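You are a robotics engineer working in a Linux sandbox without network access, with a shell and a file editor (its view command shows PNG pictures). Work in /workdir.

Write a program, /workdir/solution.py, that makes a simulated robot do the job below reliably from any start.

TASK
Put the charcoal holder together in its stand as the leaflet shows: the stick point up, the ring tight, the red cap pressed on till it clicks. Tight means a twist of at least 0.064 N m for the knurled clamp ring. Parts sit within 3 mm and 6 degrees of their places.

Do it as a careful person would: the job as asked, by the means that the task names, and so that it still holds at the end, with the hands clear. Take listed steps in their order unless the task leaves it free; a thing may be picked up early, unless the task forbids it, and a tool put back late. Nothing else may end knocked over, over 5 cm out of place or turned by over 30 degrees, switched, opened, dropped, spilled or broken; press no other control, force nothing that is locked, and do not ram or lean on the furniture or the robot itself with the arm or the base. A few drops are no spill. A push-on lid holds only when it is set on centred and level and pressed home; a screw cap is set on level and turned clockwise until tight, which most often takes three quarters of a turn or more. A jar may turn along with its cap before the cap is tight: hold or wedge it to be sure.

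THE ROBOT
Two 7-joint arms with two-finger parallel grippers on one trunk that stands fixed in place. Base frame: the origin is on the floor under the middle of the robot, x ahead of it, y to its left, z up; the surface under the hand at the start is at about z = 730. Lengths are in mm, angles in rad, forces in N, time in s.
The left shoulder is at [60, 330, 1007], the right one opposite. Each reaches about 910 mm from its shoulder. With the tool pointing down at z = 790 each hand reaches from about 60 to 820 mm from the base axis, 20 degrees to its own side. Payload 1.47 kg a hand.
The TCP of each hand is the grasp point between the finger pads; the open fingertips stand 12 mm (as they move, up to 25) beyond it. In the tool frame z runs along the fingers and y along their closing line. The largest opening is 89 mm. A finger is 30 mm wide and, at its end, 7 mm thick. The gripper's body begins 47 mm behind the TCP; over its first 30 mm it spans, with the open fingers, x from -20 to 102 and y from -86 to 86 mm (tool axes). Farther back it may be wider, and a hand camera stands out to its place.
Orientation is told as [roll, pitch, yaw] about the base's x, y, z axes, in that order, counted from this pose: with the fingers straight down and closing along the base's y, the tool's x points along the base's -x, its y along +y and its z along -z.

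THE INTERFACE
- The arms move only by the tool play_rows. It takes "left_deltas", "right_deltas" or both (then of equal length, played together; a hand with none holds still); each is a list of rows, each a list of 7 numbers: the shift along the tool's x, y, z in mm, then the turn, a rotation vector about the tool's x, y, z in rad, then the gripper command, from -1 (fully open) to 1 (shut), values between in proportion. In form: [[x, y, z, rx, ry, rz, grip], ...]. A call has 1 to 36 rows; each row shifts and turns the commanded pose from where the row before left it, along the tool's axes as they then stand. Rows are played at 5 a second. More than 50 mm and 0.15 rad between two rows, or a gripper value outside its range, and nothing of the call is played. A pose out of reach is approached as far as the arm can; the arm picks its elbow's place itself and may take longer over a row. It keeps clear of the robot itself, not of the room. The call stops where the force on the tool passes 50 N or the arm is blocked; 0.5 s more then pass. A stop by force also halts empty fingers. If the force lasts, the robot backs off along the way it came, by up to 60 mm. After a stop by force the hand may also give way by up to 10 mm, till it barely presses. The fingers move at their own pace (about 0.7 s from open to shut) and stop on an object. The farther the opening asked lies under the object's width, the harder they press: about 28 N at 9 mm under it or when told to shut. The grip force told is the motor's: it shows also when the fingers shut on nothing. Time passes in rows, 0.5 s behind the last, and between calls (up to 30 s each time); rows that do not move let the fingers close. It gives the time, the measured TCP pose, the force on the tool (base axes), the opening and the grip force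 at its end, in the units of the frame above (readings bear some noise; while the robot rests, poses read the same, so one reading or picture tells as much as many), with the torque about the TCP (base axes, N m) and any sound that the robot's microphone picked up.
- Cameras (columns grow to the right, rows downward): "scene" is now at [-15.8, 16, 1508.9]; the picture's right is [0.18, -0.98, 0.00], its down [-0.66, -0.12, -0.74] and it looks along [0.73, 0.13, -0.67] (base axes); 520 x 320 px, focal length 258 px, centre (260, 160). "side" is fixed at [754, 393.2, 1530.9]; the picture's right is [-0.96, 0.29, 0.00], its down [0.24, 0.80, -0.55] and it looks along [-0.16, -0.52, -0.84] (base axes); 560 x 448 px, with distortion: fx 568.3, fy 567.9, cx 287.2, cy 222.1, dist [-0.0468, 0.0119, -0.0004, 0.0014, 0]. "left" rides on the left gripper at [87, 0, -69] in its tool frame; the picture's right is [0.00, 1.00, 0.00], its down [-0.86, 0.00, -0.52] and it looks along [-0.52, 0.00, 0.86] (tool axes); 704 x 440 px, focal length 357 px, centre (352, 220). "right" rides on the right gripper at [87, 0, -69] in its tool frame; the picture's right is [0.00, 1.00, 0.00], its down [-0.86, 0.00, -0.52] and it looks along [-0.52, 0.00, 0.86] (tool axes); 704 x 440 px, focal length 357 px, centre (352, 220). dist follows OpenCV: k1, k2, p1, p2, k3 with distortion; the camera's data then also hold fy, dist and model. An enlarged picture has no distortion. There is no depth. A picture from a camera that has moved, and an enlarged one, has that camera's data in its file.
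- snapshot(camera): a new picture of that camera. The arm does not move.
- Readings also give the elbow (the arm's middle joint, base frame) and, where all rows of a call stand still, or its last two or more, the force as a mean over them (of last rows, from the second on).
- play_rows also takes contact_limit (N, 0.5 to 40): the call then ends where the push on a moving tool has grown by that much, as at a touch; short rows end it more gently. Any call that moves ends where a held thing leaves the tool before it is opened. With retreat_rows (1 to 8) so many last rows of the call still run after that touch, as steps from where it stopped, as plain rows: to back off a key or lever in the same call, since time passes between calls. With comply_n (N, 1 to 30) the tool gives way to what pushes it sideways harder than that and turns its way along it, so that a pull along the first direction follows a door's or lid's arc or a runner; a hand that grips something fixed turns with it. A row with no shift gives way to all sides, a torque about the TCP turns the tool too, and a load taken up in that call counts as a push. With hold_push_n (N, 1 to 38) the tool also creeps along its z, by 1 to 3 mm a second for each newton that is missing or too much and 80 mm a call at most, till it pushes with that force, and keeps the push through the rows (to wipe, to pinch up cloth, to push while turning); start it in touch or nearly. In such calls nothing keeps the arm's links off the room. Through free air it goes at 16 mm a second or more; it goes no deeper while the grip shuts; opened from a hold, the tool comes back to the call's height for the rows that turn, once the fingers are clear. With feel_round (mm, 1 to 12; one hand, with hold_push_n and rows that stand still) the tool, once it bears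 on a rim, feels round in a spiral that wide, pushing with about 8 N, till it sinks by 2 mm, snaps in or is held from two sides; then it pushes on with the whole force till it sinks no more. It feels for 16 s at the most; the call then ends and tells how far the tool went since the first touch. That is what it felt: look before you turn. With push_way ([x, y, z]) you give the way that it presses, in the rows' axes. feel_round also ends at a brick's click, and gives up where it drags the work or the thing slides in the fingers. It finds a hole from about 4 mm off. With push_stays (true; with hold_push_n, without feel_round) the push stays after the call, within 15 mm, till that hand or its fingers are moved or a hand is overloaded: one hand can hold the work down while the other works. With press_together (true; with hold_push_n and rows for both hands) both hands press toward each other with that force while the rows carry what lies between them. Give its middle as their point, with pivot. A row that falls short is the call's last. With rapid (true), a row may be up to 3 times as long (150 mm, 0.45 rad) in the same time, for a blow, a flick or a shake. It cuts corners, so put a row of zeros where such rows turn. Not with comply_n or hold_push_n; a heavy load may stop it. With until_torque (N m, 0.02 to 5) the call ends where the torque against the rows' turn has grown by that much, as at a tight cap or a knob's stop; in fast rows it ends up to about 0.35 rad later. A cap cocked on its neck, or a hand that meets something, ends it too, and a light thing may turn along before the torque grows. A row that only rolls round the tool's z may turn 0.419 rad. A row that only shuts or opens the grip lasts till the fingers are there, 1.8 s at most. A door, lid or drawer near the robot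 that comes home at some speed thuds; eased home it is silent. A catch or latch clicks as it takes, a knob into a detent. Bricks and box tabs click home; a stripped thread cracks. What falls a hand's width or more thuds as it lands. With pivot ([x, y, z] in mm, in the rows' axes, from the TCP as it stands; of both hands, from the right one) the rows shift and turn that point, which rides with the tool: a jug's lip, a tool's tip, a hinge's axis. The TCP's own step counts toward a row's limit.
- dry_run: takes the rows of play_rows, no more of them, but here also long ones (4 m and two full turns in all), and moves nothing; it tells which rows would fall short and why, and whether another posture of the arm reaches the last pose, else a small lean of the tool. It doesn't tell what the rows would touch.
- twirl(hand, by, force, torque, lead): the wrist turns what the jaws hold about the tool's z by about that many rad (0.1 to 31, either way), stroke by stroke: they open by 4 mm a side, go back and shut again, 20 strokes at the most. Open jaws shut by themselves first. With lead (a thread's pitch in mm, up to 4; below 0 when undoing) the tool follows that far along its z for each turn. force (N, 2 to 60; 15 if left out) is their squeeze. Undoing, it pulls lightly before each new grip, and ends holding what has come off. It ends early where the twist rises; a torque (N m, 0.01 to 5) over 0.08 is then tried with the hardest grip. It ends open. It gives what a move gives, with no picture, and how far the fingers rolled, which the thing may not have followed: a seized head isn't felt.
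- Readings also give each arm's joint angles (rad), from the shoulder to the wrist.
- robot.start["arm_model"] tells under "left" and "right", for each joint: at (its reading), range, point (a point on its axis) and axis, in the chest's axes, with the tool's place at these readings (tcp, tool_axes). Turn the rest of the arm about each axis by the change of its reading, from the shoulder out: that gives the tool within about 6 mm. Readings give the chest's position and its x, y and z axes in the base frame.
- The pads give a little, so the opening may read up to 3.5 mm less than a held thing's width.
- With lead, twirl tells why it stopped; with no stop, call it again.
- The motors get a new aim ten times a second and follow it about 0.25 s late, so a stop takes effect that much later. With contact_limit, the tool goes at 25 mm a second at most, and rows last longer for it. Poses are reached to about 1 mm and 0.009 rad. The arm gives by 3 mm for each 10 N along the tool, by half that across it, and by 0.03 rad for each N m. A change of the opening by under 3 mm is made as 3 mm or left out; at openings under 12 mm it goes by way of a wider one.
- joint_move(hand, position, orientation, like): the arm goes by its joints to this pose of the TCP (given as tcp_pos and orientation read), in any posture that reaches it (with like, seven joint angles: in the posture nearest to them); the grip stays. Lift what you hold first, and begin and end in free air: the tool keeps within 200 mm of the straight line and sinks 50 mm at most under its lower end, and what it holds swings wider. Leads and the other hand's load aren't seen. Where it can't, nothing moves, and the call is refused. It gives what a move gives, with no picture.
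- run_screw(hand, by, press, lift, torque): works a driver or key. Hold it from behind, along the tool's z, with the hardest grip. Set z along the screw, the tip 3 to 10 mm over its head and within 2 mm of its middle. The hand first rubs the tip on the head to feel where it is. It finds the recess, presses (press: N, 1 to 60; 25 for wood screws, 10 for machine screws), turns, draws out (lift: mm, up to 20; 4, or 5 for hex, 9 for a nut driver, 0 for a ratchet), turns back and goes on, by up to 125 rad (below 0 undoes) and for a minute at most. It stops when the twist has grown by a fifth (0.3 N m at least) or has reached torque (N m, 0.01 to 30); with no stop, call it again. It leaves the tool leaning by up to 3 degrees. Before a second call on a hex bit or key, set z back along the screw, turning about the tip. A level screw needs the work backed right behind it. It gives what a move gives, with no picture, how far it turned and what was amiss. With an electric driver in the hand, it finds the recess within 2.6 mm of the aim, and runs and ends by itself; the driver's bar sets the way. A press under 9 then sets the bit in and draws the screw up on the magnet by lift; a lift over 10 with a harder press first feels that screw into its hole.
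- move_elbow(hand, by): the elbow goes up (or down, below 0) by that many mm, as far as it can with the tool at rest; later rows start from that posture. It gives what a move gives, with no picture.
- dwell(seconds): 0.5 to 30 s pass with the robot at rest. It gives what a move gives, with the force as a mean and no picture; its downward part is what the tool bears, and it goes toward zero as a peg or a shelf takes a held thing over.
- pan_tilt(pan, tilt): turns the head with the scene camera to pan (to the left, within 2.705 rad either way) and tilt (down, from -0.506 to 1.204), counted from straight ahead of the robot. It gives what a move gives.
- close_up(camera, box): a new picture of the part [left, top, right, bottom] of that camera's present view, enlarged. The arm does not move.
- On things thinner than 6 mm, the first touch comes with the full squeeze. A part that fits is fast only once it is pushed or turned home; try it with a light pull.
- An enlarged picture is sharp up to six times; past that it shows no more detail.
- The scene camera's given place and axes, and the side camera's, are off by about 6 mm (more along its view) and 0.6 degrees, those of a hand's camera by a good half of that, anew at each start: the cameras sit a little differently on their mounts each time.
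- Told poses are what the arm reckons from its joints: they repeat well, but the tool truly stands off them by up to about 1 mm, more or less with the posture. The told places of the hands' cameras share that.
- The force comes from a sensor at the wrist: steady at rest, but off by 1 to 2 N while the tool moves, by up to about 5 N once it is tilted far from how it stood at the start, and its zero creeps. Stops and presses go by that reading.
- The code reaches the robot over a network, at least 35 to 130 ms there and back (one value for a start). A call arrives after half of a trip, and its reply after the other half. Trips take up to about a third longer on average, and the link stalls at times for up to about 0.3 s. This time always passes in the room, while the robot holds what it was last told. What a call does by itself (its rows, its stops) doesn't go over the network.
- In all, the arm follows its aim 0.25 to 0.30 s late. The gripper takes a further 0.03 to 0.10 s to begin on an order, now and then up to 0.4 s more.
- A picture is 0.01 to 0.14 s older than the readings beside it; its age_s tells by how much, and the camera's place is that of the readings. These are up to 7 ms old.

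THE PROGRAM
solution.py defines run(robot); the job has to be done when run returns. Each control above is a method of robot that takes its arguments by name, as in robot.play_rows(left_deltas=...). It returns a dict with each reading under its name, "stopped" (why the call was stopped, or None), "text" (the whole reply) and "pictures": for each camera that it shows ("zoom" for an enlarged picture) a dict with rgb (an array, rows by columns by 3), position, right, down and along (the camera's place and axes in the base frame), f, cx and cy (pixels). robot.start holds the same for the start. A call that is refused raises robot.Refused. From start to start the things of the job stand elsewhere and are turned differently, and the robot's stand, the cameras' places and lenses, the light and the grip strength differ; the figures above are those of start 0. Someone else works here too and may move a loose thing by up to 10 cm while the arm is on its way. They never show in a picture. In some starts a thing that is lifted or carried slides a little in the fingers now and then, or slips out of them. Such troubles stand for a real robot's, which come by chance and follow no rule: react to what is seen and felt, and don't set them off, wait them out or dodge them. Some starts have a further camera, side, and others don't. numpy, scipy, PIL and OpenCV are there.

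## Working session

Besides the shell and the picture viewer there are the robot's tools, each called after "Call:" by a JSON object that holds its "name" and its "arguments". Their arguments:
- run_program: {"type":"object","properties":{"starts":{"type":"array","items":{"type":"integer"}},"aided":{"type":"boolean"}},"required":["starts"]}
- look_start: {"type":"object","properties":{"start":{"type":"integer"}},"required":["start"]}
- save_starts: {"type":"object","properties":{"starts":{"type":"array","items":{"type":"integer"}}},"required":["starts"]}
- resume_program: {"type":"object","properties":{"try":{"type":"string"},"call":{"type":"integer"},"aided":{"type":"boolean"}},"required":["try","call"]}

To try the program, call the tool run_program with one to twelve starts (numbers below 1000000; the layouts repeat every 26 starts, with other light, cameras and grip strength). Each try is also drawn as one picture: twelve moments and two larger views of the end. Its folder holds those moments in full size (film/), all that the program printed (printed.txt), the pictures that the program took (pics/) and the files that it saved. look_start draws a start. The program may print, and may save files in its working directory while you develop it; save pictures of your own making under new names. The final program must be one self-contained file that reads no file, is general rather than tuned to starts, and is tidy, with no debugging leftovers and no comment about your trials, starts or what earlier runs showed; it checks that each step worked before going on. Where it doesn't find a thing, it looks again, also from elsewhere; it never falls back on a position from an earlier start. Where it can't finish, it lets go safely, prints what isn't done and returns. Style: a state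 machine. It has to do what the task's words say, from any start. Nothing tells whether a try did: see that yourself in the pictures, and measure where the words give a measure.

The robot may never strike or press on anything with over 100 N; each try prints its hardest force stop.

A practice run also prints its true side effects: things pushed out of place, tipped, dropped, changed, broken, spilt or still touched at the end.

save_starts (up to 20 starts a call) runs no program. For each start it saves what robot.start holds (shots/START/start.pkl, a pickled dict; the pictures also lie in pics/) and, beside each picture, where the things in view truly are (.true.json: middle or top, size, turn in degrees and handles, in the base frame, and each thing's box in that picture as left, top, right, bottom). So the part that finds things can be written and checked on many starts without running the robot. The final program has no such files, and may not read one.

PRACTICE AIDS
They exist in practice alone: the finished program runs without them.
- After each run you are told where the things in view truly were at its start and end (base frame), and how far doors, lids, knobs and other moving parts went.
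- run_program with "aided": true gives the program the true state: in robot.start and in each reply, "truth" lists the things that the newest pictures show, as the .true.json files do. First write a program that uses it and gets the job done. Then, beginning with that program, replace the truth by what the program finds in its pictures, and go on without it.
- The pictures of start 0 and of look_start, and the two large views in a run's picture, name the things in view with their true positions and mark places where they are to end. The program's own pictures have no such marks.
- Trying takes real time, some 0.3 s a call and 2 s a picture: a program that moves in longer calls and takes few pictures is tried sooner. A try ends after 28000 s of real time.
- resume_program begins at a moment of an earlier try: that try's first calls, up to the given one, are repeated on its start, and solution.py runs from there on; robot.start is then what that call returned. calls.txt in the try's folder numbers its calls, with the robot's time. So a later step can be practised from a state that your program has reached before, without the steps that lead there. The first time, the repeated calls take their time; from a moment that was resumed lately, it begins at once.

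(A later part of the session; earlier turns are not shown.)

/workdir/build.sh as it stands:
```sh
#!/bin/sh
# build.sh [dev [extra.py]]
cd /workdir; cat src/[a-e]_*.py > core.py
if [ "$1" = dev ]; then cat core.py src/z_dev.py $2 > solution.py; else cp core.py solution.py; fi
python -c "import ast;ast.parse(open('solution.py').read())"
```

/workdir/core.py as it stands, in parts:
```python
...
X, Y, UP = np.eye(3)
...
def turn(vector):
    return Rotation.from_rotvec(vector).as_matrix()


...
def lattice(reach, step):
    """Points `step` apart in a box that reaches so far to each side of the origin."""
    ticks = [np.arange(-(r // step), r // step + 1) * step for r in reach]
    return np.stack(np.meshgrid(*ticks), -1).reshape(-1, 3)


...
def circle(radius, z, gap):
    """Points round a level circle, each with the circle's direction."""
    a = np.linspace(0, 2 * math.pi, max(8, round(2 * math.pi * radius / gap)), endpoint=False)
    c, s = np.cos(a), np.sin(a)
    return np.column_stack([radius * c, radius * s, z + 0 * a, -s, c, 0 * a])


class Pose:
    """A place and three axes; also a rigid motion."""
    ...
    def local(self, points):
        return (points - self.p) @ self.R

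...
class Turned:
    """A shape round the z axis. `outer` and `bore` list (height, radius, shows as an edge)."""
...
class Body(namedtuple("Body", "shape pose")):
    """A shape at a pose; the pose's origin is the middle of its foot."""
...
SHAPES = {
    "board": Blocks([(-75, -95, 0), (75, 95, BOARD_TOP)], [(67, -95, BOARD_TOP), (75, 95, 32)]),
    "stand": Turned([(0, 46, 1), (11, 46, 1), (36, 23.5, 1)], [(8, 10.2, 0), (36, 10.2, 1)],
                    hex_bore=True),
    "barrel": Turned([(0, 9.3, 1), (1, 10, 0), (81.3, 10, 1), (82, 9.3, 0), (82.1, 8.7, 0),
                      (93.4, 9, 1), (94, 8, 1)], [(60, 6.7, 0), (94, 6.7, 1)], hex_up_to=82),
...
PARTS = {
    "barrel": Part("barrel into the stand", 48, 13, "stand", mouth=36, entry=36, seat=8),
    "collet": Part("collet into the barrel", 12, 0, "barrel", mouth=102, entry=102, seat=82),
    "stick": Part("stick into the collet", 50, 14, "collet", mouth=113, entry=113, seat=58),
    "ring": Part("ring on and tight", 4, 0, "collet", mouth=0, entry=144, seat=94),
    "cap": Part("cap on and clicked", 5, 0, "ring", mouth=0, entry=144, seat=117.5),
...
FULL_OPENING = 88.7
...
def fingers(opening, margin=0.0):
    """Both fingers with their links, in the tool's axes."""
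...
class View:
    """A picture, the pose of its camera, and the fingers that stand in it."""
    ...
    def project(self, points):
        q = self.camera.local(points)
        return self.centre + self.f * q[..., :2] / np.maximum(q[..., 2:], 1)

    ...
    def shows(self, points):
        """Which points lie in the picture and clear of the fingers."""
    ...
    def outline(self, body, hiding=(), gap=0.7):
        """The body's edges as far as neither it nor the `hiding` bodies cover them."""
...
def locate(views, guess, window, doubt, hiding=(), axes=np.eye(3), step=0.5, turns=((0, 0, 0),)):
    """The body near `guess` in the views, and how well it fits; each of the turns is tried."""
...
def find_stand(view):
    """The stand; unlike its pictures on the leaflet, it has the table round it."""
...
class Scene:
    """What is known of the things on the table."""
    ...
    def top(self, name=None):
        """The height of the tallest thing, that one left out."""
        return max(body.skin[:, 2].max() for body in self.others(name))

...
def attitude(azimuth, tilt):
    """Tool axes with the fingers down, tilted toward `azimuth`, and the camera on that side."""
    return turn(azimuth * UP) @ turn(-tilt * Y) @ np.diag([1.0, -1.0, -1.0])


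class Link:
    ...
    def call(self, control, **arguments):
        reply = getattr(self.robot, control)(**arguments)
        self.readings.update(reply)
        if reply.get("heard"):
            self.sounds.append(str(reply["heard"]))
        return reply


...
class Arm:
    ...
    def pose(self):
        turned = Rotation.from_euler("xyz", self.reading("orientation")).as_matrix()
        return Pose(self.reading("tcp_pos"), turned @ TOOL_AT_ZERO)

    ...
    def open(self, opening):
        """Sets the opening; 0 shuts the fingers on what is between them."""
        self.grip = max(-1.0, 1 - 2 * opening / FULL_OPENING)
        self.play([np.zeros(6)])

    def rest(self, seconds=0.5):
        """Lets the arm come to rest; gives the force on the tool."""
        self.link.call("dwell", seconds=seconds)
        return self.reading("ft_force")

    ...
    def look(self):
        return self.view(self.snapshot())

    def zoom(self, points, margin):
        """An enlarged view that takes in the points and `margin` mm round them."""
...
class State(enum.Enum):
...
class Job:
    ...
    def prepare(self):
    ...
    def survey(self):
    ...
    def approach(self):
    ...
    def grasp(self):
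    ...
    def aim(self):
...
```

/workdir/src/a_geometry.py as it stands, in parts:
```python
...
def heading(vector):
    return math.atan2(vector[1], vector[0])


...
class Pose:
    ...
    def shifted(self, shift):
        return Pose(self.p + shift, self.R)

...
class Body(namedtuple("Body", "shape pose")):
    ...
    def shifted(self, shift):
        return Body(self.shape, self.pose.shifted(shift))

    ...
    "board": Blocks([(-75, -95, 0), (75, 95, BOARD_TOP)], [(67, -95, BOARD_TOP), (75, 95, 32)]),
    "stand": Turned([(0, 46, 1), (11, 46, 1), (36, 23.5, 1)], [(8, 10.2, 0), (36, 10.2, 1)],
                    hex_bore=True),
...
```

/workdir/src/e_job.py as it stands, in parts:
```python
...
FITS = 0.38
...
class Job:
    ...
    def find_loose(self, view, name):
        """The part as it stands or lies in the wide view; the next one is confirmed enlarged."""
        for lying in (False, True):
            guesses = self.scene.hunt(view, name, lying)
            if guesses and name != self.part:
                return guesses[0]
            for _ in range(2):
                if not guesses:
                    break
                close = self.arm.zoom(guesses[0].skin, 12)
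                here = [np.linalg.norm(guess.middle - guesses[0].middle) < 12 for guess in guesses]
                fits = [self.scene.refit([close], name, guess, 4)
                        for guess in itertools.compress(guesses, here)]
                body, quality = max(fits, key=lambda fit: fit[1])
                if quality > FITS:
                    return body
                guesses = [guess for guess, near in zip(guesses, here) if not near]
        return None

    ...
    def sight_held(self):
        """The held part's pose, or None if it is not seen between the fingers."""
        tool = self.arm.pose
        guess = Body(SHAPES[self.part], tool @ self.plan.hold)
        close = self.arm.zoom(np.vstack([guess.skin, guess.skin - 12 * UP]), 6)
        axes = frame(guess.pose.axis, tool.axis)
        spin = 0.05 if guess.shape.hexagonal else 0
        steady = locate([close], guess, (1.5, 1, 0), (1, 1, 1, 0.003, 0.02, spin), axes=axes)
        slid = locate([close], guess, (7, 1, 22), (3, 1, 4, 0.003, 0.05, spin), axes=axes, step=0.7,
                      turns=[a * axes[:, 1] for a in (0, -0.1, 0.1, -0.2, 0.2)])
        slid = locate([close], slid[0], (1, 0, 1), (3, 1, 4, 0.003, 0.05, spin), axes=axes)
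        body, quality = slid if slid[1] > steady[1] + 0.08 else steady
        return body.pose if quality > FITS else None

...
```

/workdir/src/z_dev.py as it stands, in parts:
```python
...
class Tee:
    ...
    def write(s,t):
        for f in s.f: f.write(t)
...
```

```bash
cd /workdir && cat > vw.py <<'E'
import core as C, pickle, glob, cv2, math, numpy as np
np.set_printoptions(precision=2,suppress=True,linewidth=190)
def load(run):
    M=pickle.load(open(f'{run}/views.pkl','rb'))
    return M
def view(m):
    rgb=cv2.imdecode(m['png'],1); tool=C.Pose(*m['tool'])
    return C.View(dict(rgb=rgb,f=m['f'],cx=m['centre'][0]+.5,cy=m['centre'][1]+.5),C.Pose(*m['cam']),C.Body(C.fingers(m['opening'],0.7),tool))
def scene(m):
    S=C.Scene(); S.bodies={k:C.Body(C.SHAPES[k],C.Pose(*v)) for k,v in m['bodies'].items() if k in C.SHAPES}; S.built=list(m['built']); S.free_to=m['free_to']; return S
def draw(v,bodies,hiding=(),text=''):
    im=v.rgb.copy()
    for b in bodies:
        for x,y in v.project(v.outline(b,hiding,1.5).points): cv2.circle(im,(int(x*16),int(y*16)),14,(0,255,255),-1,cv2.LINE_AA,4)
    cv2.putText(im,text,(4,24),0,0.8,(255,255,0),2); return im
def sheet(ims,name,cols=3,s=1.0):
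    ims=[cv2.resize(i,(int(704*s),int(440*s)),interpolation=cv2.INTER_AREA) for i in ims]
    while len(ims)%cols: ims.append(ims[0]*0)
    cv2.imwrite(name,np.vstack([np.hstack(ims[i:i+cols]) for i in range(0,len(ims),cols)])[...,::-1])
E
cat > t12.py <<'E'
from vw import *
V=[]
for r in sorted(glob.glob('runs/021_*')):
    ms=[m for m in load(r) if m['state']=='aim']
    m=ms[1]; V.append((view(m),m['truth']['stand']))
def shape(zr,R,h,rin,hexr):
    return C.Turned([(0,R,0),(zr,R,1),(h,rin,0)],[(8,hexr,0),(h,hexr,0)],hex_bore=True)
def q(sh):
    o=[]
    for v,t in V:
        b=C.Body(sh,C.Pose([*t['centre'][:2],730],C.turn(math.radians(t['yaw'])*C.UP)))
        b2,qq=C.locate([v],b,(2,2,0),(3,3,0,0,0,0.1)); o.append(qq)
    return np.array(o)
for zr in (11,13,14,15,16,17,18): print('rim',zr,q(shape(zr,46,36,23.5,10.2)))
for hr in (10.1,10.2,10.3,10.4,10.5,10.6): print('hex',hr,q(C.Turned([(0,46,0),(14,46,0),(36,23.5,0)],[(8,hr,0),(36,hr,1)],hex_bore=True)))
for r in (22,23,23.5,24,25): print('top',r,q(C.Turned([(0,46,0),(14,46,0),(36,r,1)],[(8,10.3,0),(36,10.3,0)],hex_bore=True)))
m=[m for m in load('runs/021_start9') if m['state']=='survey'][0]
a=view(m); im=cv2.imread('start0/pics/000_side.png')[...,::-1]
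sheet([V[0][0].rgb,V[3][0].rgb,a.rgb],'o.jpg',3,0.9)
E
python t12.py
```

```text
rim 11 [0.35 0.43 0.36 0.37 0.4  0.33 0.39 0.36]
rim 13 [0.39 0.55 0.5  0.37 0.5  0.42 0.4  0.44]
rim 14 [0.5  0.82 0.75 0.53 0.64 0.76 0.83 0.64]
rim 15 [0.86 0.82 0.8  0.9  0.82 0.83 0.76 0.86]
rim 16 [0.73 0.67 0.62 0.57 0.68 0.5  0.45 0.57]
rim 17 [0.46 0.34 0.53 0.4  0.31 0.38 0.36 0.47]
rim 18 [0.38 0.61 0.68 0.39 0.57 0.44 0.28 0.53]
hex 10.1 [0.68 0.77 0.79 0.7  0.91 0.84 0.9  0.72]
hex 10.2 [0.93 0.97 0.97 0.95 0.93 0.97 0.96 0.95]
hex 10.3 [0.95 0.91 0.89 0.93 0.71 0.84 0.77 0.94]
hex 10.4 [0.73 0.63 0.59 0.66 0.41 0.54 0.46 0.69]
hex 10.5 [0.41 0.32 0.29 0.35 0.18 0.27 0.2  0.37]
hex 10.6 [0.21 0.4  0.37 0.43 0.36 0.42 0.34 0.25]
top 22 [0.21 0.17 0.15 0.19 0.21 0.18 0.18 0.16]
top 23 [0.23 0.24 0.17 0.28 0.26 0.22 0.24 0.19]
top 23.5 [0.33 0.4  0.44 0.33 0.42 0.32 0.29 0.33]
top 24 [0.31 0.4  0.25 0.33 0.36 0.31 0.28 0.31]
top 25 [0.19 0.19 0.2  0.19 0.23 0.17 0.18 0.14]
```

View /workdir/o.jpg

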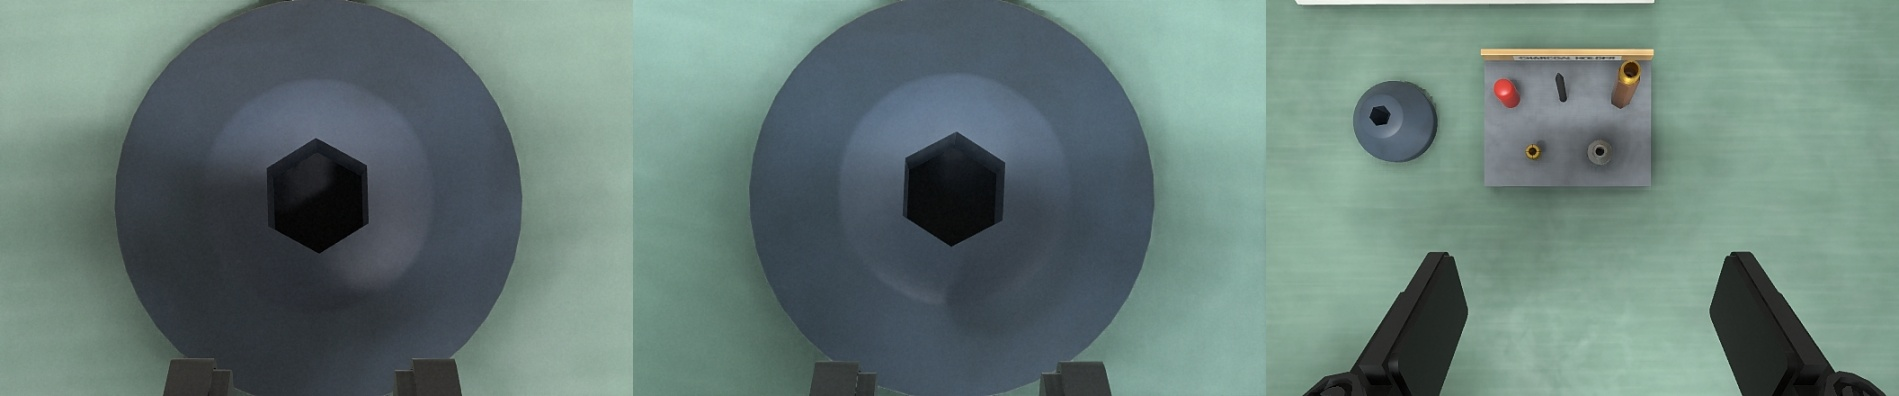

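```bash
cd /workdir && python - <<'E'
s=open('src/a_geometry.py').read()
s=s.replace('''Turned([(0, 46, 1), (11, 46, 1), (36, 23.5, 1)], [(8, 10.2, 0), (36, 10.2, 1)],''','''Turned([(0, 46, 1), (14.7, 46, 1), (36, 23.5, 0)], [(8, 10.2, 0), (36, 10.2, 1)],''')
open('src/a_geometry.py','w').write(s)
s=open('src/e_job.py').read()
a=s.index('        slid = locate([close], guess, (7, 1, 22)'); b=s.index('        body, quality = slid if')
s=s[:a]+'''        doubt, swings = (3, 1, 4, 0.003, 0.05, spin), np.outer((0, -0.12, 0.12), axes[:, 1])
        rough = [locate([close], guess.shifted(slide * axes[:, 2]), (6, 0, 4), doubt, axes=axes,
                        turns=swings)[0] for slide in (-24, -16, -8, 0, 8)]
        slid = max((locate([close], body, (1, 0.5, 1), doubt, axes=axes) for body in rough),
                   key=lambda fit: fit[1])
'''+s[b:]
s=s.replace('''                if quality > FITS:
                    return body
                guesses''','''                if quality > FITS and close.shows(body.skin).mean() > 0.7:
                    return body
                guesses''')
open('src/e_job.py','w').write(s)
E
./build.sh dev; cat > t13.py <<'E'
from vw import *
for r in sorted(glob.glob('runs/021_*')):
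    M=load(r); ms=[m for m in M if m['state']=='aim']
    m=ms[1]; v=view(m); t=m['truth']['stand']; S=scene(m); g=S.bodies['stand']
    b,q=C.locate([v],g,(6,6,0),(3,3,0,0,0,0.3),turns=C.HEX_TURNS)
    dy=lambda b: math.degrees(math.remainder(C.heading(b.pose.R@C.X)-math.radians(t['yaw']),C.SIXTH))
    w=[C.find_stand(view(m)) for m in M if m['state']=='survey' and m['f']<400]
    print(r,round(q,2),b.middle-t['centre'],round(dy(b),1),'wide',[None if x is None else (x.middle-t['centre'])[:2].round(0).tolist() for x in w])
E
python t13.py
```

```text
runs/021_start10 0.78 [ 0.38 -0.56  0.  ] 0.3 wide [[-0.0, -2.0], [-1.0, -2.0], [0.0, -1.0], [-0.0, -3.0], [-1.0, -2.0], [-0.0, -0.0]]
runs/021_start11 0.81 [ 0.12 -0.41  0.  ] -0.4 wide [[-1.0, 0.0], [1.0, 0.0], [1.0, 1.0], [1.0, -1.0], [-1.0, -1.0], None]
runs/021_start4 0.74 [ 0.2 -0.1  0. ] 0.5 wide [[-1.0, -3.0], [-0.0, -2.0], [1.0, -2.0], [1.0, -4.0], [-1.0, -2.0], [0.0, 0.0]]
runs/021_start5 0.83 [ 0.66 -0.76  0.  ] 0.4 wide [[-1.0, -1.0], [-0.0, -1.0], [1.0, -1.0], [-0.0, -2.0], [-2.0, -2.0], [-0.0, -0.0]]
runs/021_start6 0.78 [ 0.01 -0.36  0.  ] -0.4 wide [[1.0, -1.0], [1.0, -1.0], [5.0, -1.0], [1.0, -2.0], [-0.0, -1.0], [1.0, 1.0]]
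runs/021_start7 0.82 [-0.59 -0.13  0.  ] 0.4 wide [[-0.0, -0.0], [-2.0, -0.0], [-1.0, 0.0], [-1.0, -2.0], [-2.0, -1.0], None]
runs/021_start8 0.77 [-0.15  0.23  0.  ] 0.2 wide [[-1.0, -0.0], [-1.0, 0.0], [-0.0, 2.0], [-1.0, 0.0], [-1.0, 1.0], [-1.0, -1.0]]
runs/021_start9 0.87 [ 0.41 -0.85  0.  ] -0.0 wide [[0.0, -1.0], [-0.0, -1.0], [0.0, -1.0], [1.0, -3.0], None, [-0.0, -0.0]]
```

Call:
{"name": "run_program", "arguments": {"starts": [4,5,6,7,8,9,10,11], "aided": true}}

```text
start 4: the program ran to its end; ended at 404 s after 255 calls; force stops 0; side effects: none; picture: runs/022_start4/film.png
truly, at the start (base frame, mm): iron holder stand middle [649.0, 202.0, 748.0], turned -72.0 degrees; walnut holder barrel middle [680.0, -40.0, 782.0], turned -90.0 degrees; brass collet middle [615.0, 55.0, 763.0], turned -90.0 degrees; thick charcoal stick middle [680.0, 25.0, 777.0], turned -90.0 degrees; knurled clamp ring middle [615.0, -15.0, 764.0], turned -90.0 degrees; red point cap middle [680.0, 85.0, 767.0], turned -90.0 degrees; holder parts board middle [655.0, 20.0, 746.0], turned -90.0 degrees
truly, at the end (base frame, mm): iron holder stand middle [649.0, 202.0, 748.0], turned -72.0 degrees; walnut holder barrel middle [650.0, 202.0, 785.0], turned -12.0 degrees; brass collet middle [650.0, 202.0, 827.0], turned -81.0 degrees; thick charcoal stick middle [650.0, 202.0, 831.0], turned -74.0 degrees; knurled clamp ring middle [650.0, 202.0, 838.0], turned -62.0 degrees; red point cap middle [650.0, 202.0, 866.0], turned -83.0 degrees
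  screwed 17.977 True
  press 16 ['snap'] [-0.9  0.3 26. ]
Done: the holder is put together, the ring tight, the cap clicked on.
real 434 calls 255 sim 403.6

start 5: the program ran to its end; ended at 57 s after 34 calls; force stops 0; side effects: none; picture: runs/022_start5/film.png
truly, at the start (base frame, mm): iron holder stand middle [633.0, 162.0, 748.0], turned -81.0 degrees; walnut holder barrel middle [680.0, -90.0, 782.0], turned -90.0 degrees; brass collet middle [615.0, 5.0, 763.0], turned -90.0 degrees; thick charcoal stick middle [680.0, -25.0, 777.0], turned -90.0 degrees; knurled clamp ring middle [615.0, -65.0, 764.0], turned -90.0 degrees; red point cap middle [680.0, 35.0, 767.0], turned -90.0 degrees; holder parts board middle [655.0, -30.0, 746.0], turned -90.0 degrees
truly, at the end (base frame, mm): iron holder stand middle [633.0, 162.0, 748.0], turned -81.0 degrees; walnut holder barrel middle [696.0, -52.0, 758.0], turned 114.0 degrees; brass collet middle [615.0, 5.0, 763.0], turned -90.0 degrees; thick charcoal stick middle [677.0, -24.0, 777.0], turned -90.0 degrees; knurled clamp ring middle [615.0, -65.0, 764.0], turned -90.0 degrees; red point cap middle [680.0, 35.0, 767.0], turned -90.0 degrees; leaflet middle [889.0, 195.0, 863.0], turned -91.0 degrees
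barrel: it has left the fingers
Not done: barrel into the stand; collet into the barrel; stick into the collet; ring on and tight; cap on and clicked (no hand can get at the barrel as it lies).
real 52 calls 34 sim 57.0

start 6: the program ran to its end; ended at 225 s after 151 calls; force stops 0; side effects: none; picture: runs/022_start6/film.png
truly, at the start (base frame, mm): iron holder stand middle [585.0, 58.0, 748.0], turned -81.0 degrees; walnut holder barrel middle [630.0, -190.0, 782.0], turned -90.0 degrees; brass collet middle [565.0, -95.0, 763.0], turned -90.0 degrees; thick charcoal stick middle [630.0, -125.0, 777.0], turned -90.0 degrees; knurled clamp ring middle [565.0, -165.0, 764.0], turned -90.0 degrees; red point cap middle [630.0, -65.0, 767.0], turned -90.0 degrees; holder parts board middle [605.0, -130.0, 746.0], turned -90.0 degrees
truly, at the end (base frame, mm): iron holder stand middle [585.0, 58.0, 748.0], turned -81.0 degrees; walnut holder barrel middle [585.0, 58.0, 785.0], turned -81.0 degrees; brass collet middle [585.0, 58.0, 827.0], turned -66.0 degrees; thick charcoal stick middle [585.0, 58.0, 831.0], turned -88.0 degrees; knurled clamp ring middle [584.0, -131.0, 762.0], turned 101.0 degrees; red point cap middle [630.0, -65.0, 767.0], turned -90.0 degrees; holder parts board middle [605.0, -130.0, 746.0], turned -90.0 degrees
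ring: it has left the fingers
ring: not in sight
Not done: ring on and tight; cap on and clicked (no hand can get at the ring as it lies).
real 239 calls 151 sim 225.4

start 7: the program ran to its end; ended at 414 s after 256 calls; force stops 0; side effects: none; picture: runs/022_start7/film.png
truly, at the start (base frame, mm): iron holder stand middle [678.0, 48.0, 748.0], turned -90.0 degrees; walnut holder barrel middle [730.0, -190.0, 782.0], turned -90.0 degrees; brass collet middle [665.0, -95.0, 763.0], turned -90.0 degrees; thick charcoal stick middle [730.0, -125.0, 777.0], turned -90.0 degrees; knurled clamp ring middle [665.0, -165.0, 764.0], turned -90.0 degrees; red point cap middle [730.0, -65.0, 767.0], turned -90.0 degrees; holder parts board middle [705.0, -130.0, 746.0], turned -90.0 degrees
truly, at the end (base frame, mm): iron holder stand middle [678.0, 48.0, 748.0], turned -90.0 degrees; walnut holder barrel middle [678.0, 48.0, 785.0], turned -30.0 degrees; brass collet middle [678.0, 48.0, 827.0], turned -80.0 degrees; thick charcoal stick middle [678.0, 48.0, 831.0], turned -85.0 degrees; knurled clamp ring middle [678.0, 48.0, 838.0], turned -80.0 degrees; red point cap middle [678.0, 48.0, 866.0], turned -80.0 degrees; holder parts board middle [705.0, -130.0, 746.0], turned -90.0 degrees
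  screwed 18.972 True
  press 16 ['snap'] [-0.3 -0.2 24.5]
Done: the holder is put together, the ring tight, the cap clicked on.
real 439 calls 256 sim 413.7

start 8: the program ran to its end; ended at 398 s after 249 calls; force stops 0; side effects: none; picture: runs/022_start8/film.png
truly, at the start (base frame, mm): iron holder stand middle [690.0, 21.0, 748.0], turned -88.0 degrees; walnut holder barrel middle [730.0, -240.0, 782.0], turned -90.0 degrees; brass collet middle [665.0, -145.0, 763.0], turned -90.0 degrees; thick charcoal stick middle [730.0, -175.0, 777.0], turned -90.0 degrees; knurled clamp ring middle [665.0, -215.0, 764.0], turned -90.0 degrees; red point cap middle [730.0, -115.0, 767.0], turned -90.0 degrees; holder parts board middle [705.0, -180.0, 746.0], turned -90.0 degrees
truly, at the end (base frame, mm): iron holder stand middle [690.0, 21.0, 748.0], turned -88.0 degrees; walnut holder barrel middle [690.0, 21.0, 785.0], turned -87.0 degrees; brass collet middle [690.0, 21.0, 827.0], turned -87.0 degrees; thick charcoal stick middle [690.0, 21.0, 831.0], turned -68.0 degrees; knurled clamp ring middle [690.0, 21.0, 838.0], turned -78.0 degrees; red point cap middle [690.0, 21.0, 866.0], turned -78.0 degrees; holder parts board middle [705.0, -180.0, 746.0], turned -90.0 degrees
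  screwed 18.675 True
  press 9 ['snap'] [-0.2  0.6 12.9]
Done: the holder is put together, the ring tight, the cap clicked on.
real 416 calls 249 sim 398.2

start 9: the program ran to its end; ended at 417 s after 252 calls; force stops 0; side effects: none; picture: runs/022_start9/film.png
truly, at the start (base frame, mm): iron holder stand middle [705.0, 223.0, 748.0], turned -111.0 degrees; walnut holder barrel middle [730.0, -40.0, 782.0], turned -90.0 degrees; brass collet middle [665.0, 55.0, 763.0], turned -90.0 degrees; thick charcoal stick middle [730.0, 25.0, 777.0], turned -90.0 degrees; knurled clamp ring middle [665.0, -15.0, 764.0], turned -90.0 degrees; red point cap middle [730.0, 85.0, 767.0], turned -90.0 degrees; holder parts board middle [705.0, 20.0, 746.0], turned -90.0 degrees
truly, at the end (base frame, mm): iron holder stand middle [705.0, 223.0, 748.0], turned -111.0 degrees; walnut holder barrel middle [705.0, 223.0, 785.0], turned -111.0 degrees; brass collet middle [705.0, 222.0, 827.0], turned -80.0 degrees; thick charcoal stick middle [706.0, 223.0, 831.0], turned -76.0 degrees; knurled clamp ring middle [705.0, 223.0, 838.0], turned -65.0 degrees; red point cap middle [705.0, 223.0, 866.0], turned -81.0 degrees
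  screwed 18.972 True
  press 16 ['snap'] [-0.5  0.6 24.7]
Done: the holder is put together, the ring tight, the cap clicked on.
real 444 calls 252 sim 416.8

start 10: the program ran to its end; ended at 410 s after 251 calls; force stops 0; side effects: none; picture: runs/022_start10/film.png
truly, at the start (base frame, mm): iron holder stand middle [700.0, 180.0, 748.0], turned -94.0 degrees; walnut holder barrel middle [730.0, -90.0, 782.0], turned -90.0 degrees; brass collet middle [665.0, 5.0, 763.0], turned -90.0 degrees; thick charcoal stick middle [730.0, -25.0, 777.0], turned -90.0 degrees; knurled clamp ring middle [665.0, -65.0, 764.0], turned -90.0 degrees; red point cap middle [730.0, 35.0, 767.0], turned -90.0 degrees
truly, at the end (base frame, mm): iron holder stand middle [700.0, 180.0, 748.0], turned -94.0 degrees; walnut holder barrel middle [700.0, 180.0, 785.0], turned -34.0 degrees; brass collet middle [700.0, 180.0, 827.0], turned -86.0 degrees; thick charcoal stick middle [700.0, 180.0, 831.0], turned -84.0 degrees; knurled clamp ring middle [700.0, 180.0, 838.0], turned -65.0 degrees; red point cap middle [700.0, 180.0, 866.0], turned -83.0 degrees
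  blocked barrel (0, 0) 3 -2.1
  blocked ring (0, 0) 3 -43.6
  screwed 18.85 True
  press 16 ['snap'] [-0.6  0.  24.6]
Done: the holder is put together, the ring tight, the cap clicked on.
real 453 calls 251 sim 409.8

start 11: the program ran to its end; ended at 453 s after 276 calls; force stops 0; side effects: none; picture: runs/022_start11/film.png
truly, at the start (base frame, mm): iron holder stand middle [695.0, 77.0, 748.0], turned -102.0 degrees; walnut holder barrel middle [730.0, -190.0, 782.0], turned -90.0 degrees; brass collet middle [665.0, -95.0, 763.0], turned -90.0 degrees; thick charcoal stick middle [730.0, -125.0, 777.0], turned -90.0 degrees; knurled clamp ring middle [665.0, -165.0, 764.0], turned -90.0 degrees; red point cap middle [730.0, -65.0, 767.0], turned -90.0 degrees; holder parts board middle [705.0, -130.0, 746.0], turned -90.0 degrees
truly, at the end (base frame, mm): iron holder stand middle [695.0, 77.0, 748.0], turned -103.0 degrees; walnut holder barrel middle [695.0, 77.0, 785.0], turned -43.0 degrees; brass collet middle [695.0, 77.0, 827.0], turned -72.0 degrees; thick charcoal stick middle [695.0, 77.0, 831.0], turned -81.0 degrees; knurled clamp ring middle [695.0, 77.0, 838.0], turned -74.0 degrees; red point cap middle [695.0, 77.0, 866.0], turned -81.0 degrees; holder parts board middle [705.0, -130.0, 746.0], turned -90.0 degrees
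  screwed 18.972 True
cap: it has left the fingers
  press 15 ['snap'] [-0.7  0.1 22.1]
Done: the holder is put together, the ring tight, the cap clicked on.
real 462 calls 276 sim 452.7
```

```bash
cd /workdir && for s in 5 6 11; do echo; grep -B7 "left the fingers" runs/022_start$s/log.txt | sed 's/ q\[[^]]*\]//; s/ T\[[^]]*\]//' | cut -c1-250;  sed -n '/left the fingers/,$p' runs/022_start$s/log.txt | grep "FIT\|==" | head -22| cut -c1-130; done; cat > t14.py <<'E'
from vw import *
ims=[]
for s in (5,6,11):
    M=load(f'runs/022_start{s}'); part=None
    sv=[m for m in M if m['state']=='survey' and m['n']>14]
    for m in sv[:4]: ims.append(draw(view(m),[],text=f"{s} {m['n']} {m['part']}"))
sheet(ims,'o.jpg',3,0.9)
E
python t14.py
```

```text
23 play_rows left_deltas=1 -> [679.0, -91.3, 812.1] F[0.1, -0.1, 0.2] w20.0/27.7 t34.5
24 play_rows left_deltas=5 -> [679.6, -91.1, 831.7] F[-0.1, -0.1, -0.3] w20.0/27.5 t36.2
== carry barrel left 32
25 play_rows left_deltas=3 -> [678.9, -91.0, 916.1] F[0.0, -0.2, -0.1] w0.0/22.9 t37.4 STOP stopped in row 3 (left hand): the held thing left the tool; the commanded pose is now the measured one HEARD None
26 dwell seconds=0.5
27 play_rows left_deltas=1 -> [678.7, -91.4, 916.2] F[0.0, -0.1, -0.1] w31.9/0.1 t39.8
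28 dwell seconds=4
barrel: it has left the fingers
== survey barrel left 38
   FIT barrel q=0.73 moved=[-0.6  0.1  2.5] mid=[695.4 -53.2 758.3] tilt=92.8 err=[-0.6 -1.2  0.3] true_tilt=90
   FIT barrel q=0.73 moved=[-0.5  0.1  2.3] mid=[695.4 -53.2 758.4] tilt=92.7 err=[-0.6 -1.2  0.4] true_tilt=90
   FIT barrel q=0.65 moved=[ 0.1  0.  -0.6] mid=[695.1 -53.6 759. ] tilt=89.5 err=[-0.9 -1.6  1. ] true_tilt=90
   FIT barrel q=0.65 moved=[ 0.3 -0.  -0.5] mid=[695.1 -53.6 759. ] tilt=89.5 err=[-0.9 -1.6  1. ] true_tilt=90
   FIT barrel q=0.23 moved=[-1.2  0.1  2. ] mid=[697.3 -53.9 757.9] tilt=95.1 err=[ 1.3 -1.9 -0.1] true_tilt=90
   FIT barrel q=0.22 moved=[0.  0.  0.9] mid=[693.4 -52.6 758.1] tilt=92.0 err=[-2.6 -0.6  0.1] true_tilt=90
== approach barrel left 50
== clear barrel left 50

133 play_rows left_deltas=4 -> [563.8, -164.3, 799.7] F[0.1, -0.9, -0.1] w26.5/28.0 t178.4
== carry ring left 176
134 play_rows left_deltas=5 -> [563.7, -164.1, 927.0] F[0.0, -0.8, 0.1] w0.0/22.4 t180.4 STOP stopped in row 5 (left hand): the held thing left the tool; the commanded pose is now the measured one HEARD thud
135 dwell seconds=0.5
136 play_rows left_deltas=1 -> [563.7, -164.1, 927.0] F[0.1, -1.0, 0.1] w38.9/0.0 t182.7
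137 play_rows left_deltas=1 -> [563.8, -164.2, 955.1] F[0.2, -0.8, 0.4] w38.9/0.1 t183.6
138 dwell seconds=4
ring: it has left the fingers
== survey ring left 184
   FIT ring q=0.00 moved=[0. 0. 0.] mid=[ 516.1 -176.9  743.4] tilt=101.7 err=[-67.9 -45.9 -18.6] true_tilt=90
   FIT ring q=0.00 moved=[0. 0. 0.] mid=[ 517.8 -176.9  743.2] tilt=98.7 err=[-66.2 -45.9 -18.8] true_tilt=90
   FIT ring q=0.00 moved=[0. 0. 0.] mid=[ 428.4 -171.8  743.4] tilt=85.8 err=[-155.6  -40.8  -18.6] true_tilt=90
== survey ring left 211
   FIT ring q=0.19 moved=[ 3.  4. -0.] mid=[ 580.6 -122.9  764.6] tilt=0.0 err=[-3.4  8.1  2.6] true_tilt=90
   FIT ring q=0.43 moved=[ 0.6 -0.4 -0.4] mid=[664.9 -44.  761.2] tilt=89.7 err=[80.9 87.  -0.8] true_tilt=90
== approach ring left 237
== clear ring left 238

192 play_rows left_deltas=5 -> [729.6, -61.7, 800.7] F[0.0, 0.4, -0.6] w22.0/24.1 t345.3
== carry cap left 354
193 play_rows left_deltas=5 -> [730.2, -62.7, 898.3] F[-0.4, 0.7, -0.4] w0.0/16.6 t346.9 STOP stopped in row 4 (left hand): the held thing left the tool; the commanded pose is now the measured one HEARD None
194 dwell seconds=0.5
195 play_rows left_deltas=1 -> [730.2, -62.7, 898.2] F[-0.3, 0.6, -0.3] w34.0/0.1 t349.3
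196 play_rows left_deltas=2 -> [730.2, -62.0, 954.1] F[0.1, -0.4, -0.7] w34.0/0.1 t350.3
197 dwell seconds=4
cap: it has left the fingers
== survey cap left 360
   FIT cap q=0.84 moved=[-0.2  0.1 -0.3] mid=[731.8 -62.6 765.8] tilt=0.3 err=[ 0.8  2.4 -1.2] true_tilt=0
== approach cap left 365
   FIT cap q=0.94 moved=[-1.2 -1.8 -0.8] mid=[730.7 -64.4 765. ] tilt=0.3 err=[-0.3  0.6 -2. ] true_tilt=0
   FIT cap q=0.88 moved=[0.8 1.4 0.3] mid=[731.5 -63.  765.3] tilt=0.4 err=[ 0.5  2.  -1.7] true_tilt=0
== grasp cap left 374
== carry cap left 378
== aim cap left 386
   FIT cap q=0.78 moved=[-0.2  0.1 -0.1] mid=[645.3  89.2 912.6] tilt=0.3 err=[ 0.3  2.2 -1.4] true_tilt=0
   FIT cap q=0.43 moved=[-3.4  0.8  6.2] mid=[641.6  90.  894.8] tilt=1.2 err=[ -3.4   3.  -19.2] true_tilt=0
   FIT cap q=0.50 moved=[-2.   0.5  5.9] mid=[643.2  89.6 902.5] tilt=0.6 err=[ -1.8   2.6 -11.5] true_tilt=0
   FIT cap q=0.77 moved=[-0.2  0.1  7.9] mid=[645.3  89.2 912.5] tilt=0.3 err=[ 0.3  2.2 -1.5] true_tilt=0
   FIT cap q=0.78 moved=[-0.2  0.1 -0.1] mid=[645.3  89.2 912.5] tilt=0.3 err=[ 0.3  2.2 -1.5] true_tilt=0
   FIT cap q=0.78 moved=[-0.2  0.1 -7.9] mid=[645.3  89.2 912.7] tilt=0.4 err=[ 0.3  2.2 -1.3] true_tilt=0
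   FIT cap q=0.43 moved=[0.3 0.4 1.1] mid=[641.9  90.4 896. ] tilt=1.1 err=[ -3.1   3.4 -18. ] true_tilt=0
   FIT cap q=0.57 moved=[ 1.  -0.2  5.5] mid=[644.4  89.4 908. ] tilt=0.1 err=[-0.6  2.4 -6. ] true_tilt=0
   FIT cap q=0.79 moved=[ 0.  -0.   0.1] mid=[645.3  89.2 912.6] tilt=0.4 err=[ 0.3  2.2 -1.4] true_tilt=0
   FIT cap q=0.79 moved=[ 0.  -0.   0.1] mid=[645.3  89.2 912.6] tilt=0.4 err=[ 0.3  2.2 -1.4] true_tilt=0
   FIT cap q=0.79 moved=[-0.  -0.  -0.2] mid=[645.3  89.2 912.6] tilt=0.4 err=[ 0.3  2.2 -1.4] true_tilt=0
   FIT ring q=0.80 moved=[1.9 1.6 0. ] mid=[695.8  79.1 837.2] tilt=0.5 err=[ 0.8  2.1 -0.8] true_tilt=0
== insert cap left 388
== check cap left 402
```

View /workdir/o.jpg

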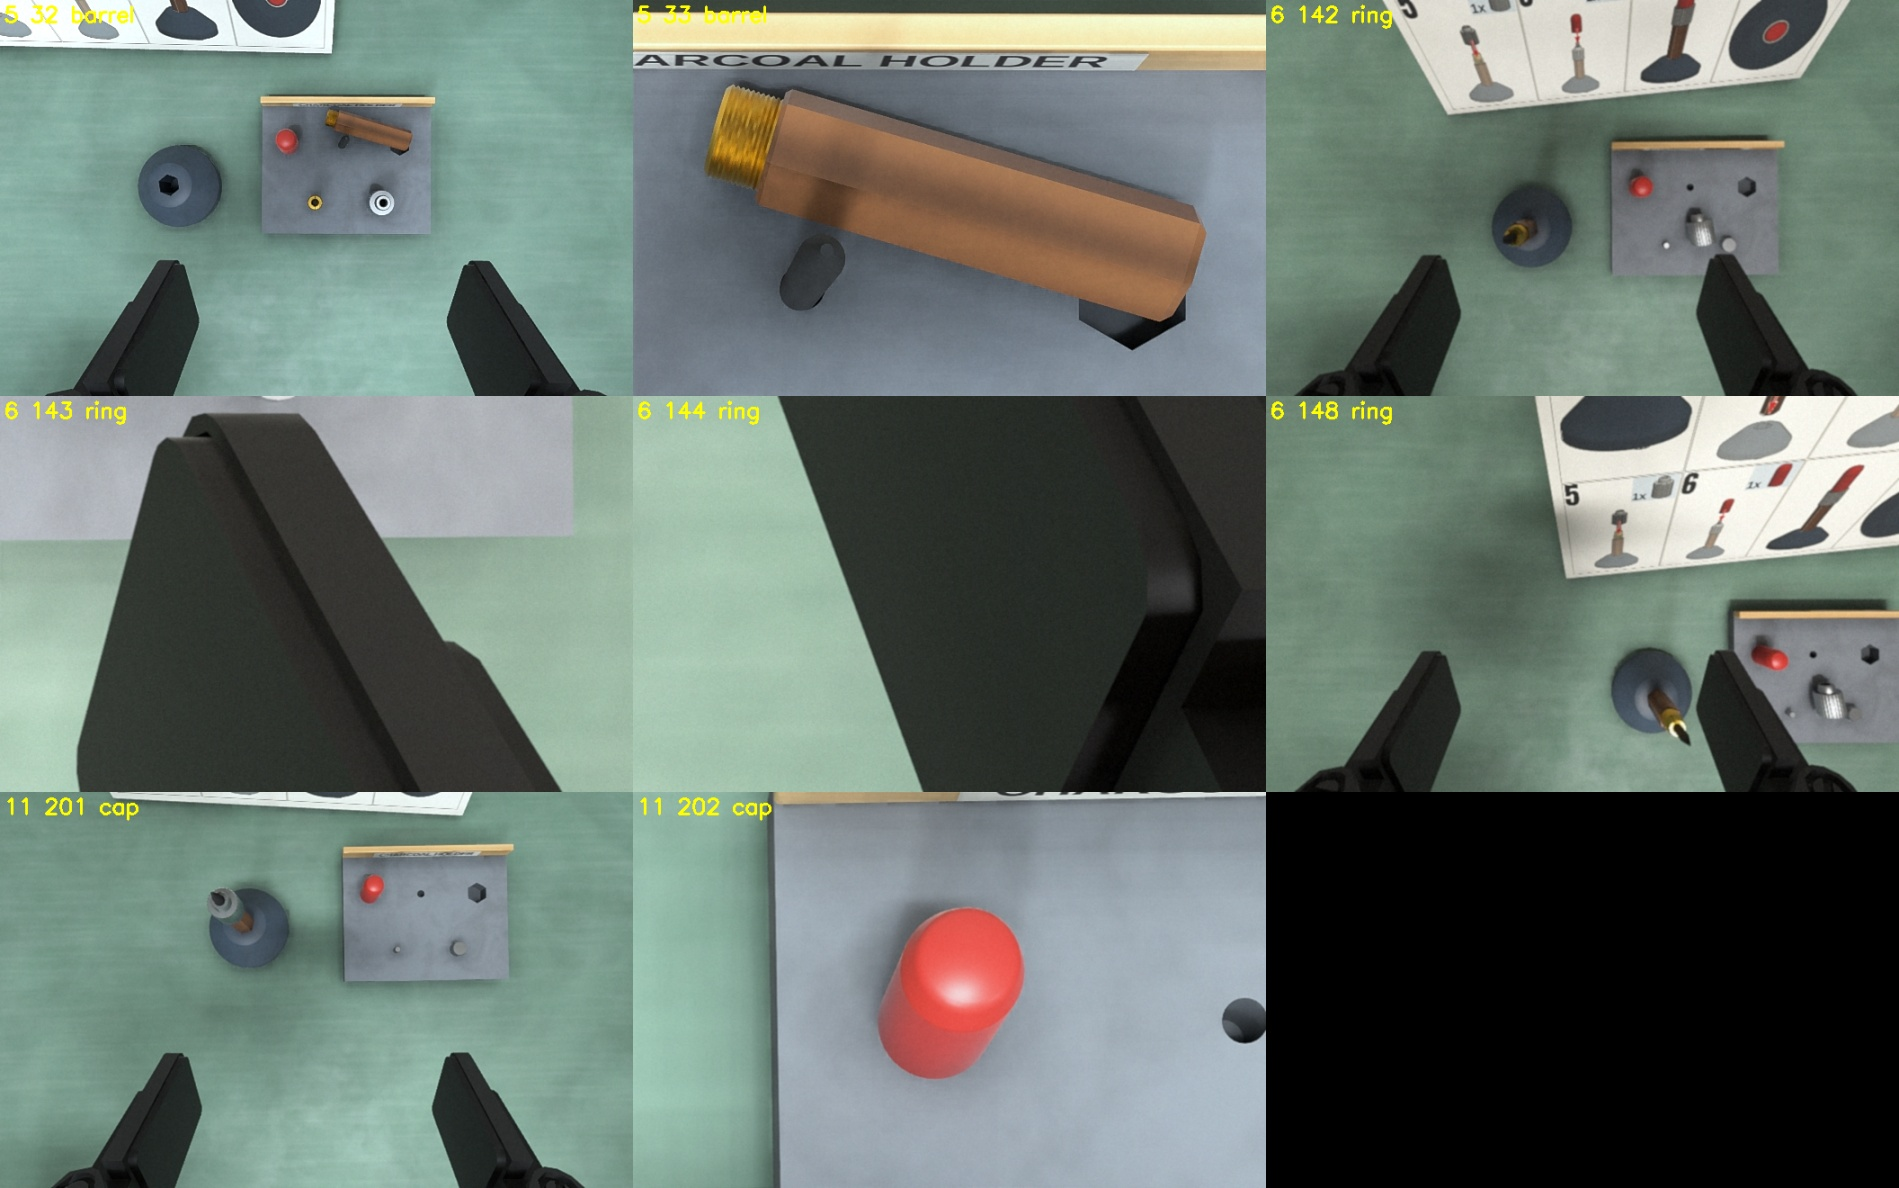

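```bash
cd /workdir && cat > x_collect.py <<'E'

def setup(job,rec):
    import random
    rnd=random.Random(int(abs(rec.start['right_tcp_pos'][1]*1000+rec.start['left_tcp_pos'][0]*10)))
    def go():
        job.prepare(); job.survey()
        for name in PARTS:
            job.finished=[n for n in PARTS if n!=name]; job.failed_looks=0
            if name not in job.scene.bodies: continue
            try:
                if job.approach() is not State.GRASP or job.grasp() is not State.CARRY: print(name,'skipped'); continue
            except Exception as e: print(name,repr(e)); continue
            arm=job.arm; job.taken_at=None
            h=max(job.scene.top(name),{'barrel':0,'collet':832,'stick':843,'ring':874,'cap':874}[name])+20-(arm.pose@job.plan.hold).p[2]
            n=math.ceil(h/30); rows=[np.append(h/n*UP@arm.aim.R,(0,0,0))]*n
            side=rnd.random()<0.35
            if side:
                d=(job.scene.bodies['stand'].middle-arm.pose.p)*(1,1,0)-40*X; rows+=[np.append(d/6@arm.aim.R,(0,0,0))]*6; k=n+rnd.randrange(6)
            else: k=rnd.randrange(n)
            rows=rows[:k+2]
            g=1-2*(arm.opening+14)/FULL_OPENING
            r=job.link.call('play_rows',**{arm.side+'_deltas':[[*map(float,x),1.0 if i<k else g] for i,x in enumerate(rows)]}); arm.aim=arm.pose; arm.grip=g
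            job.scene.bodies.pop(name); arm.rest(4); job.now='wide'
            job.go(arm,Pose((580,0,1010),attitude(0,0.55))); arm.open(FULL_OPENING); rec.truth.pop(name,None); v=arm.look()
            t=rec.truth.get(name)
            if t:
                job.now='close'; arm.zoom(np.array([t['centre']])+lattice((1,1,0),1)*SHAPES[name].height/2,12)
                b=job.scene.bodies['board'].pose.local(np.array(t['centre']))
                print(name,'side' if side else 'up',k,b.round(0),t['tilt'],t['yaw'],t['foot_top_z'],file=rec.log)
            else: print(name,'gone',file=rec.log)
        job.go(job.arm,job.arm.home)
    job.run=go
E
./build.sh dev x_collect.py
```

```text
(no output)
```

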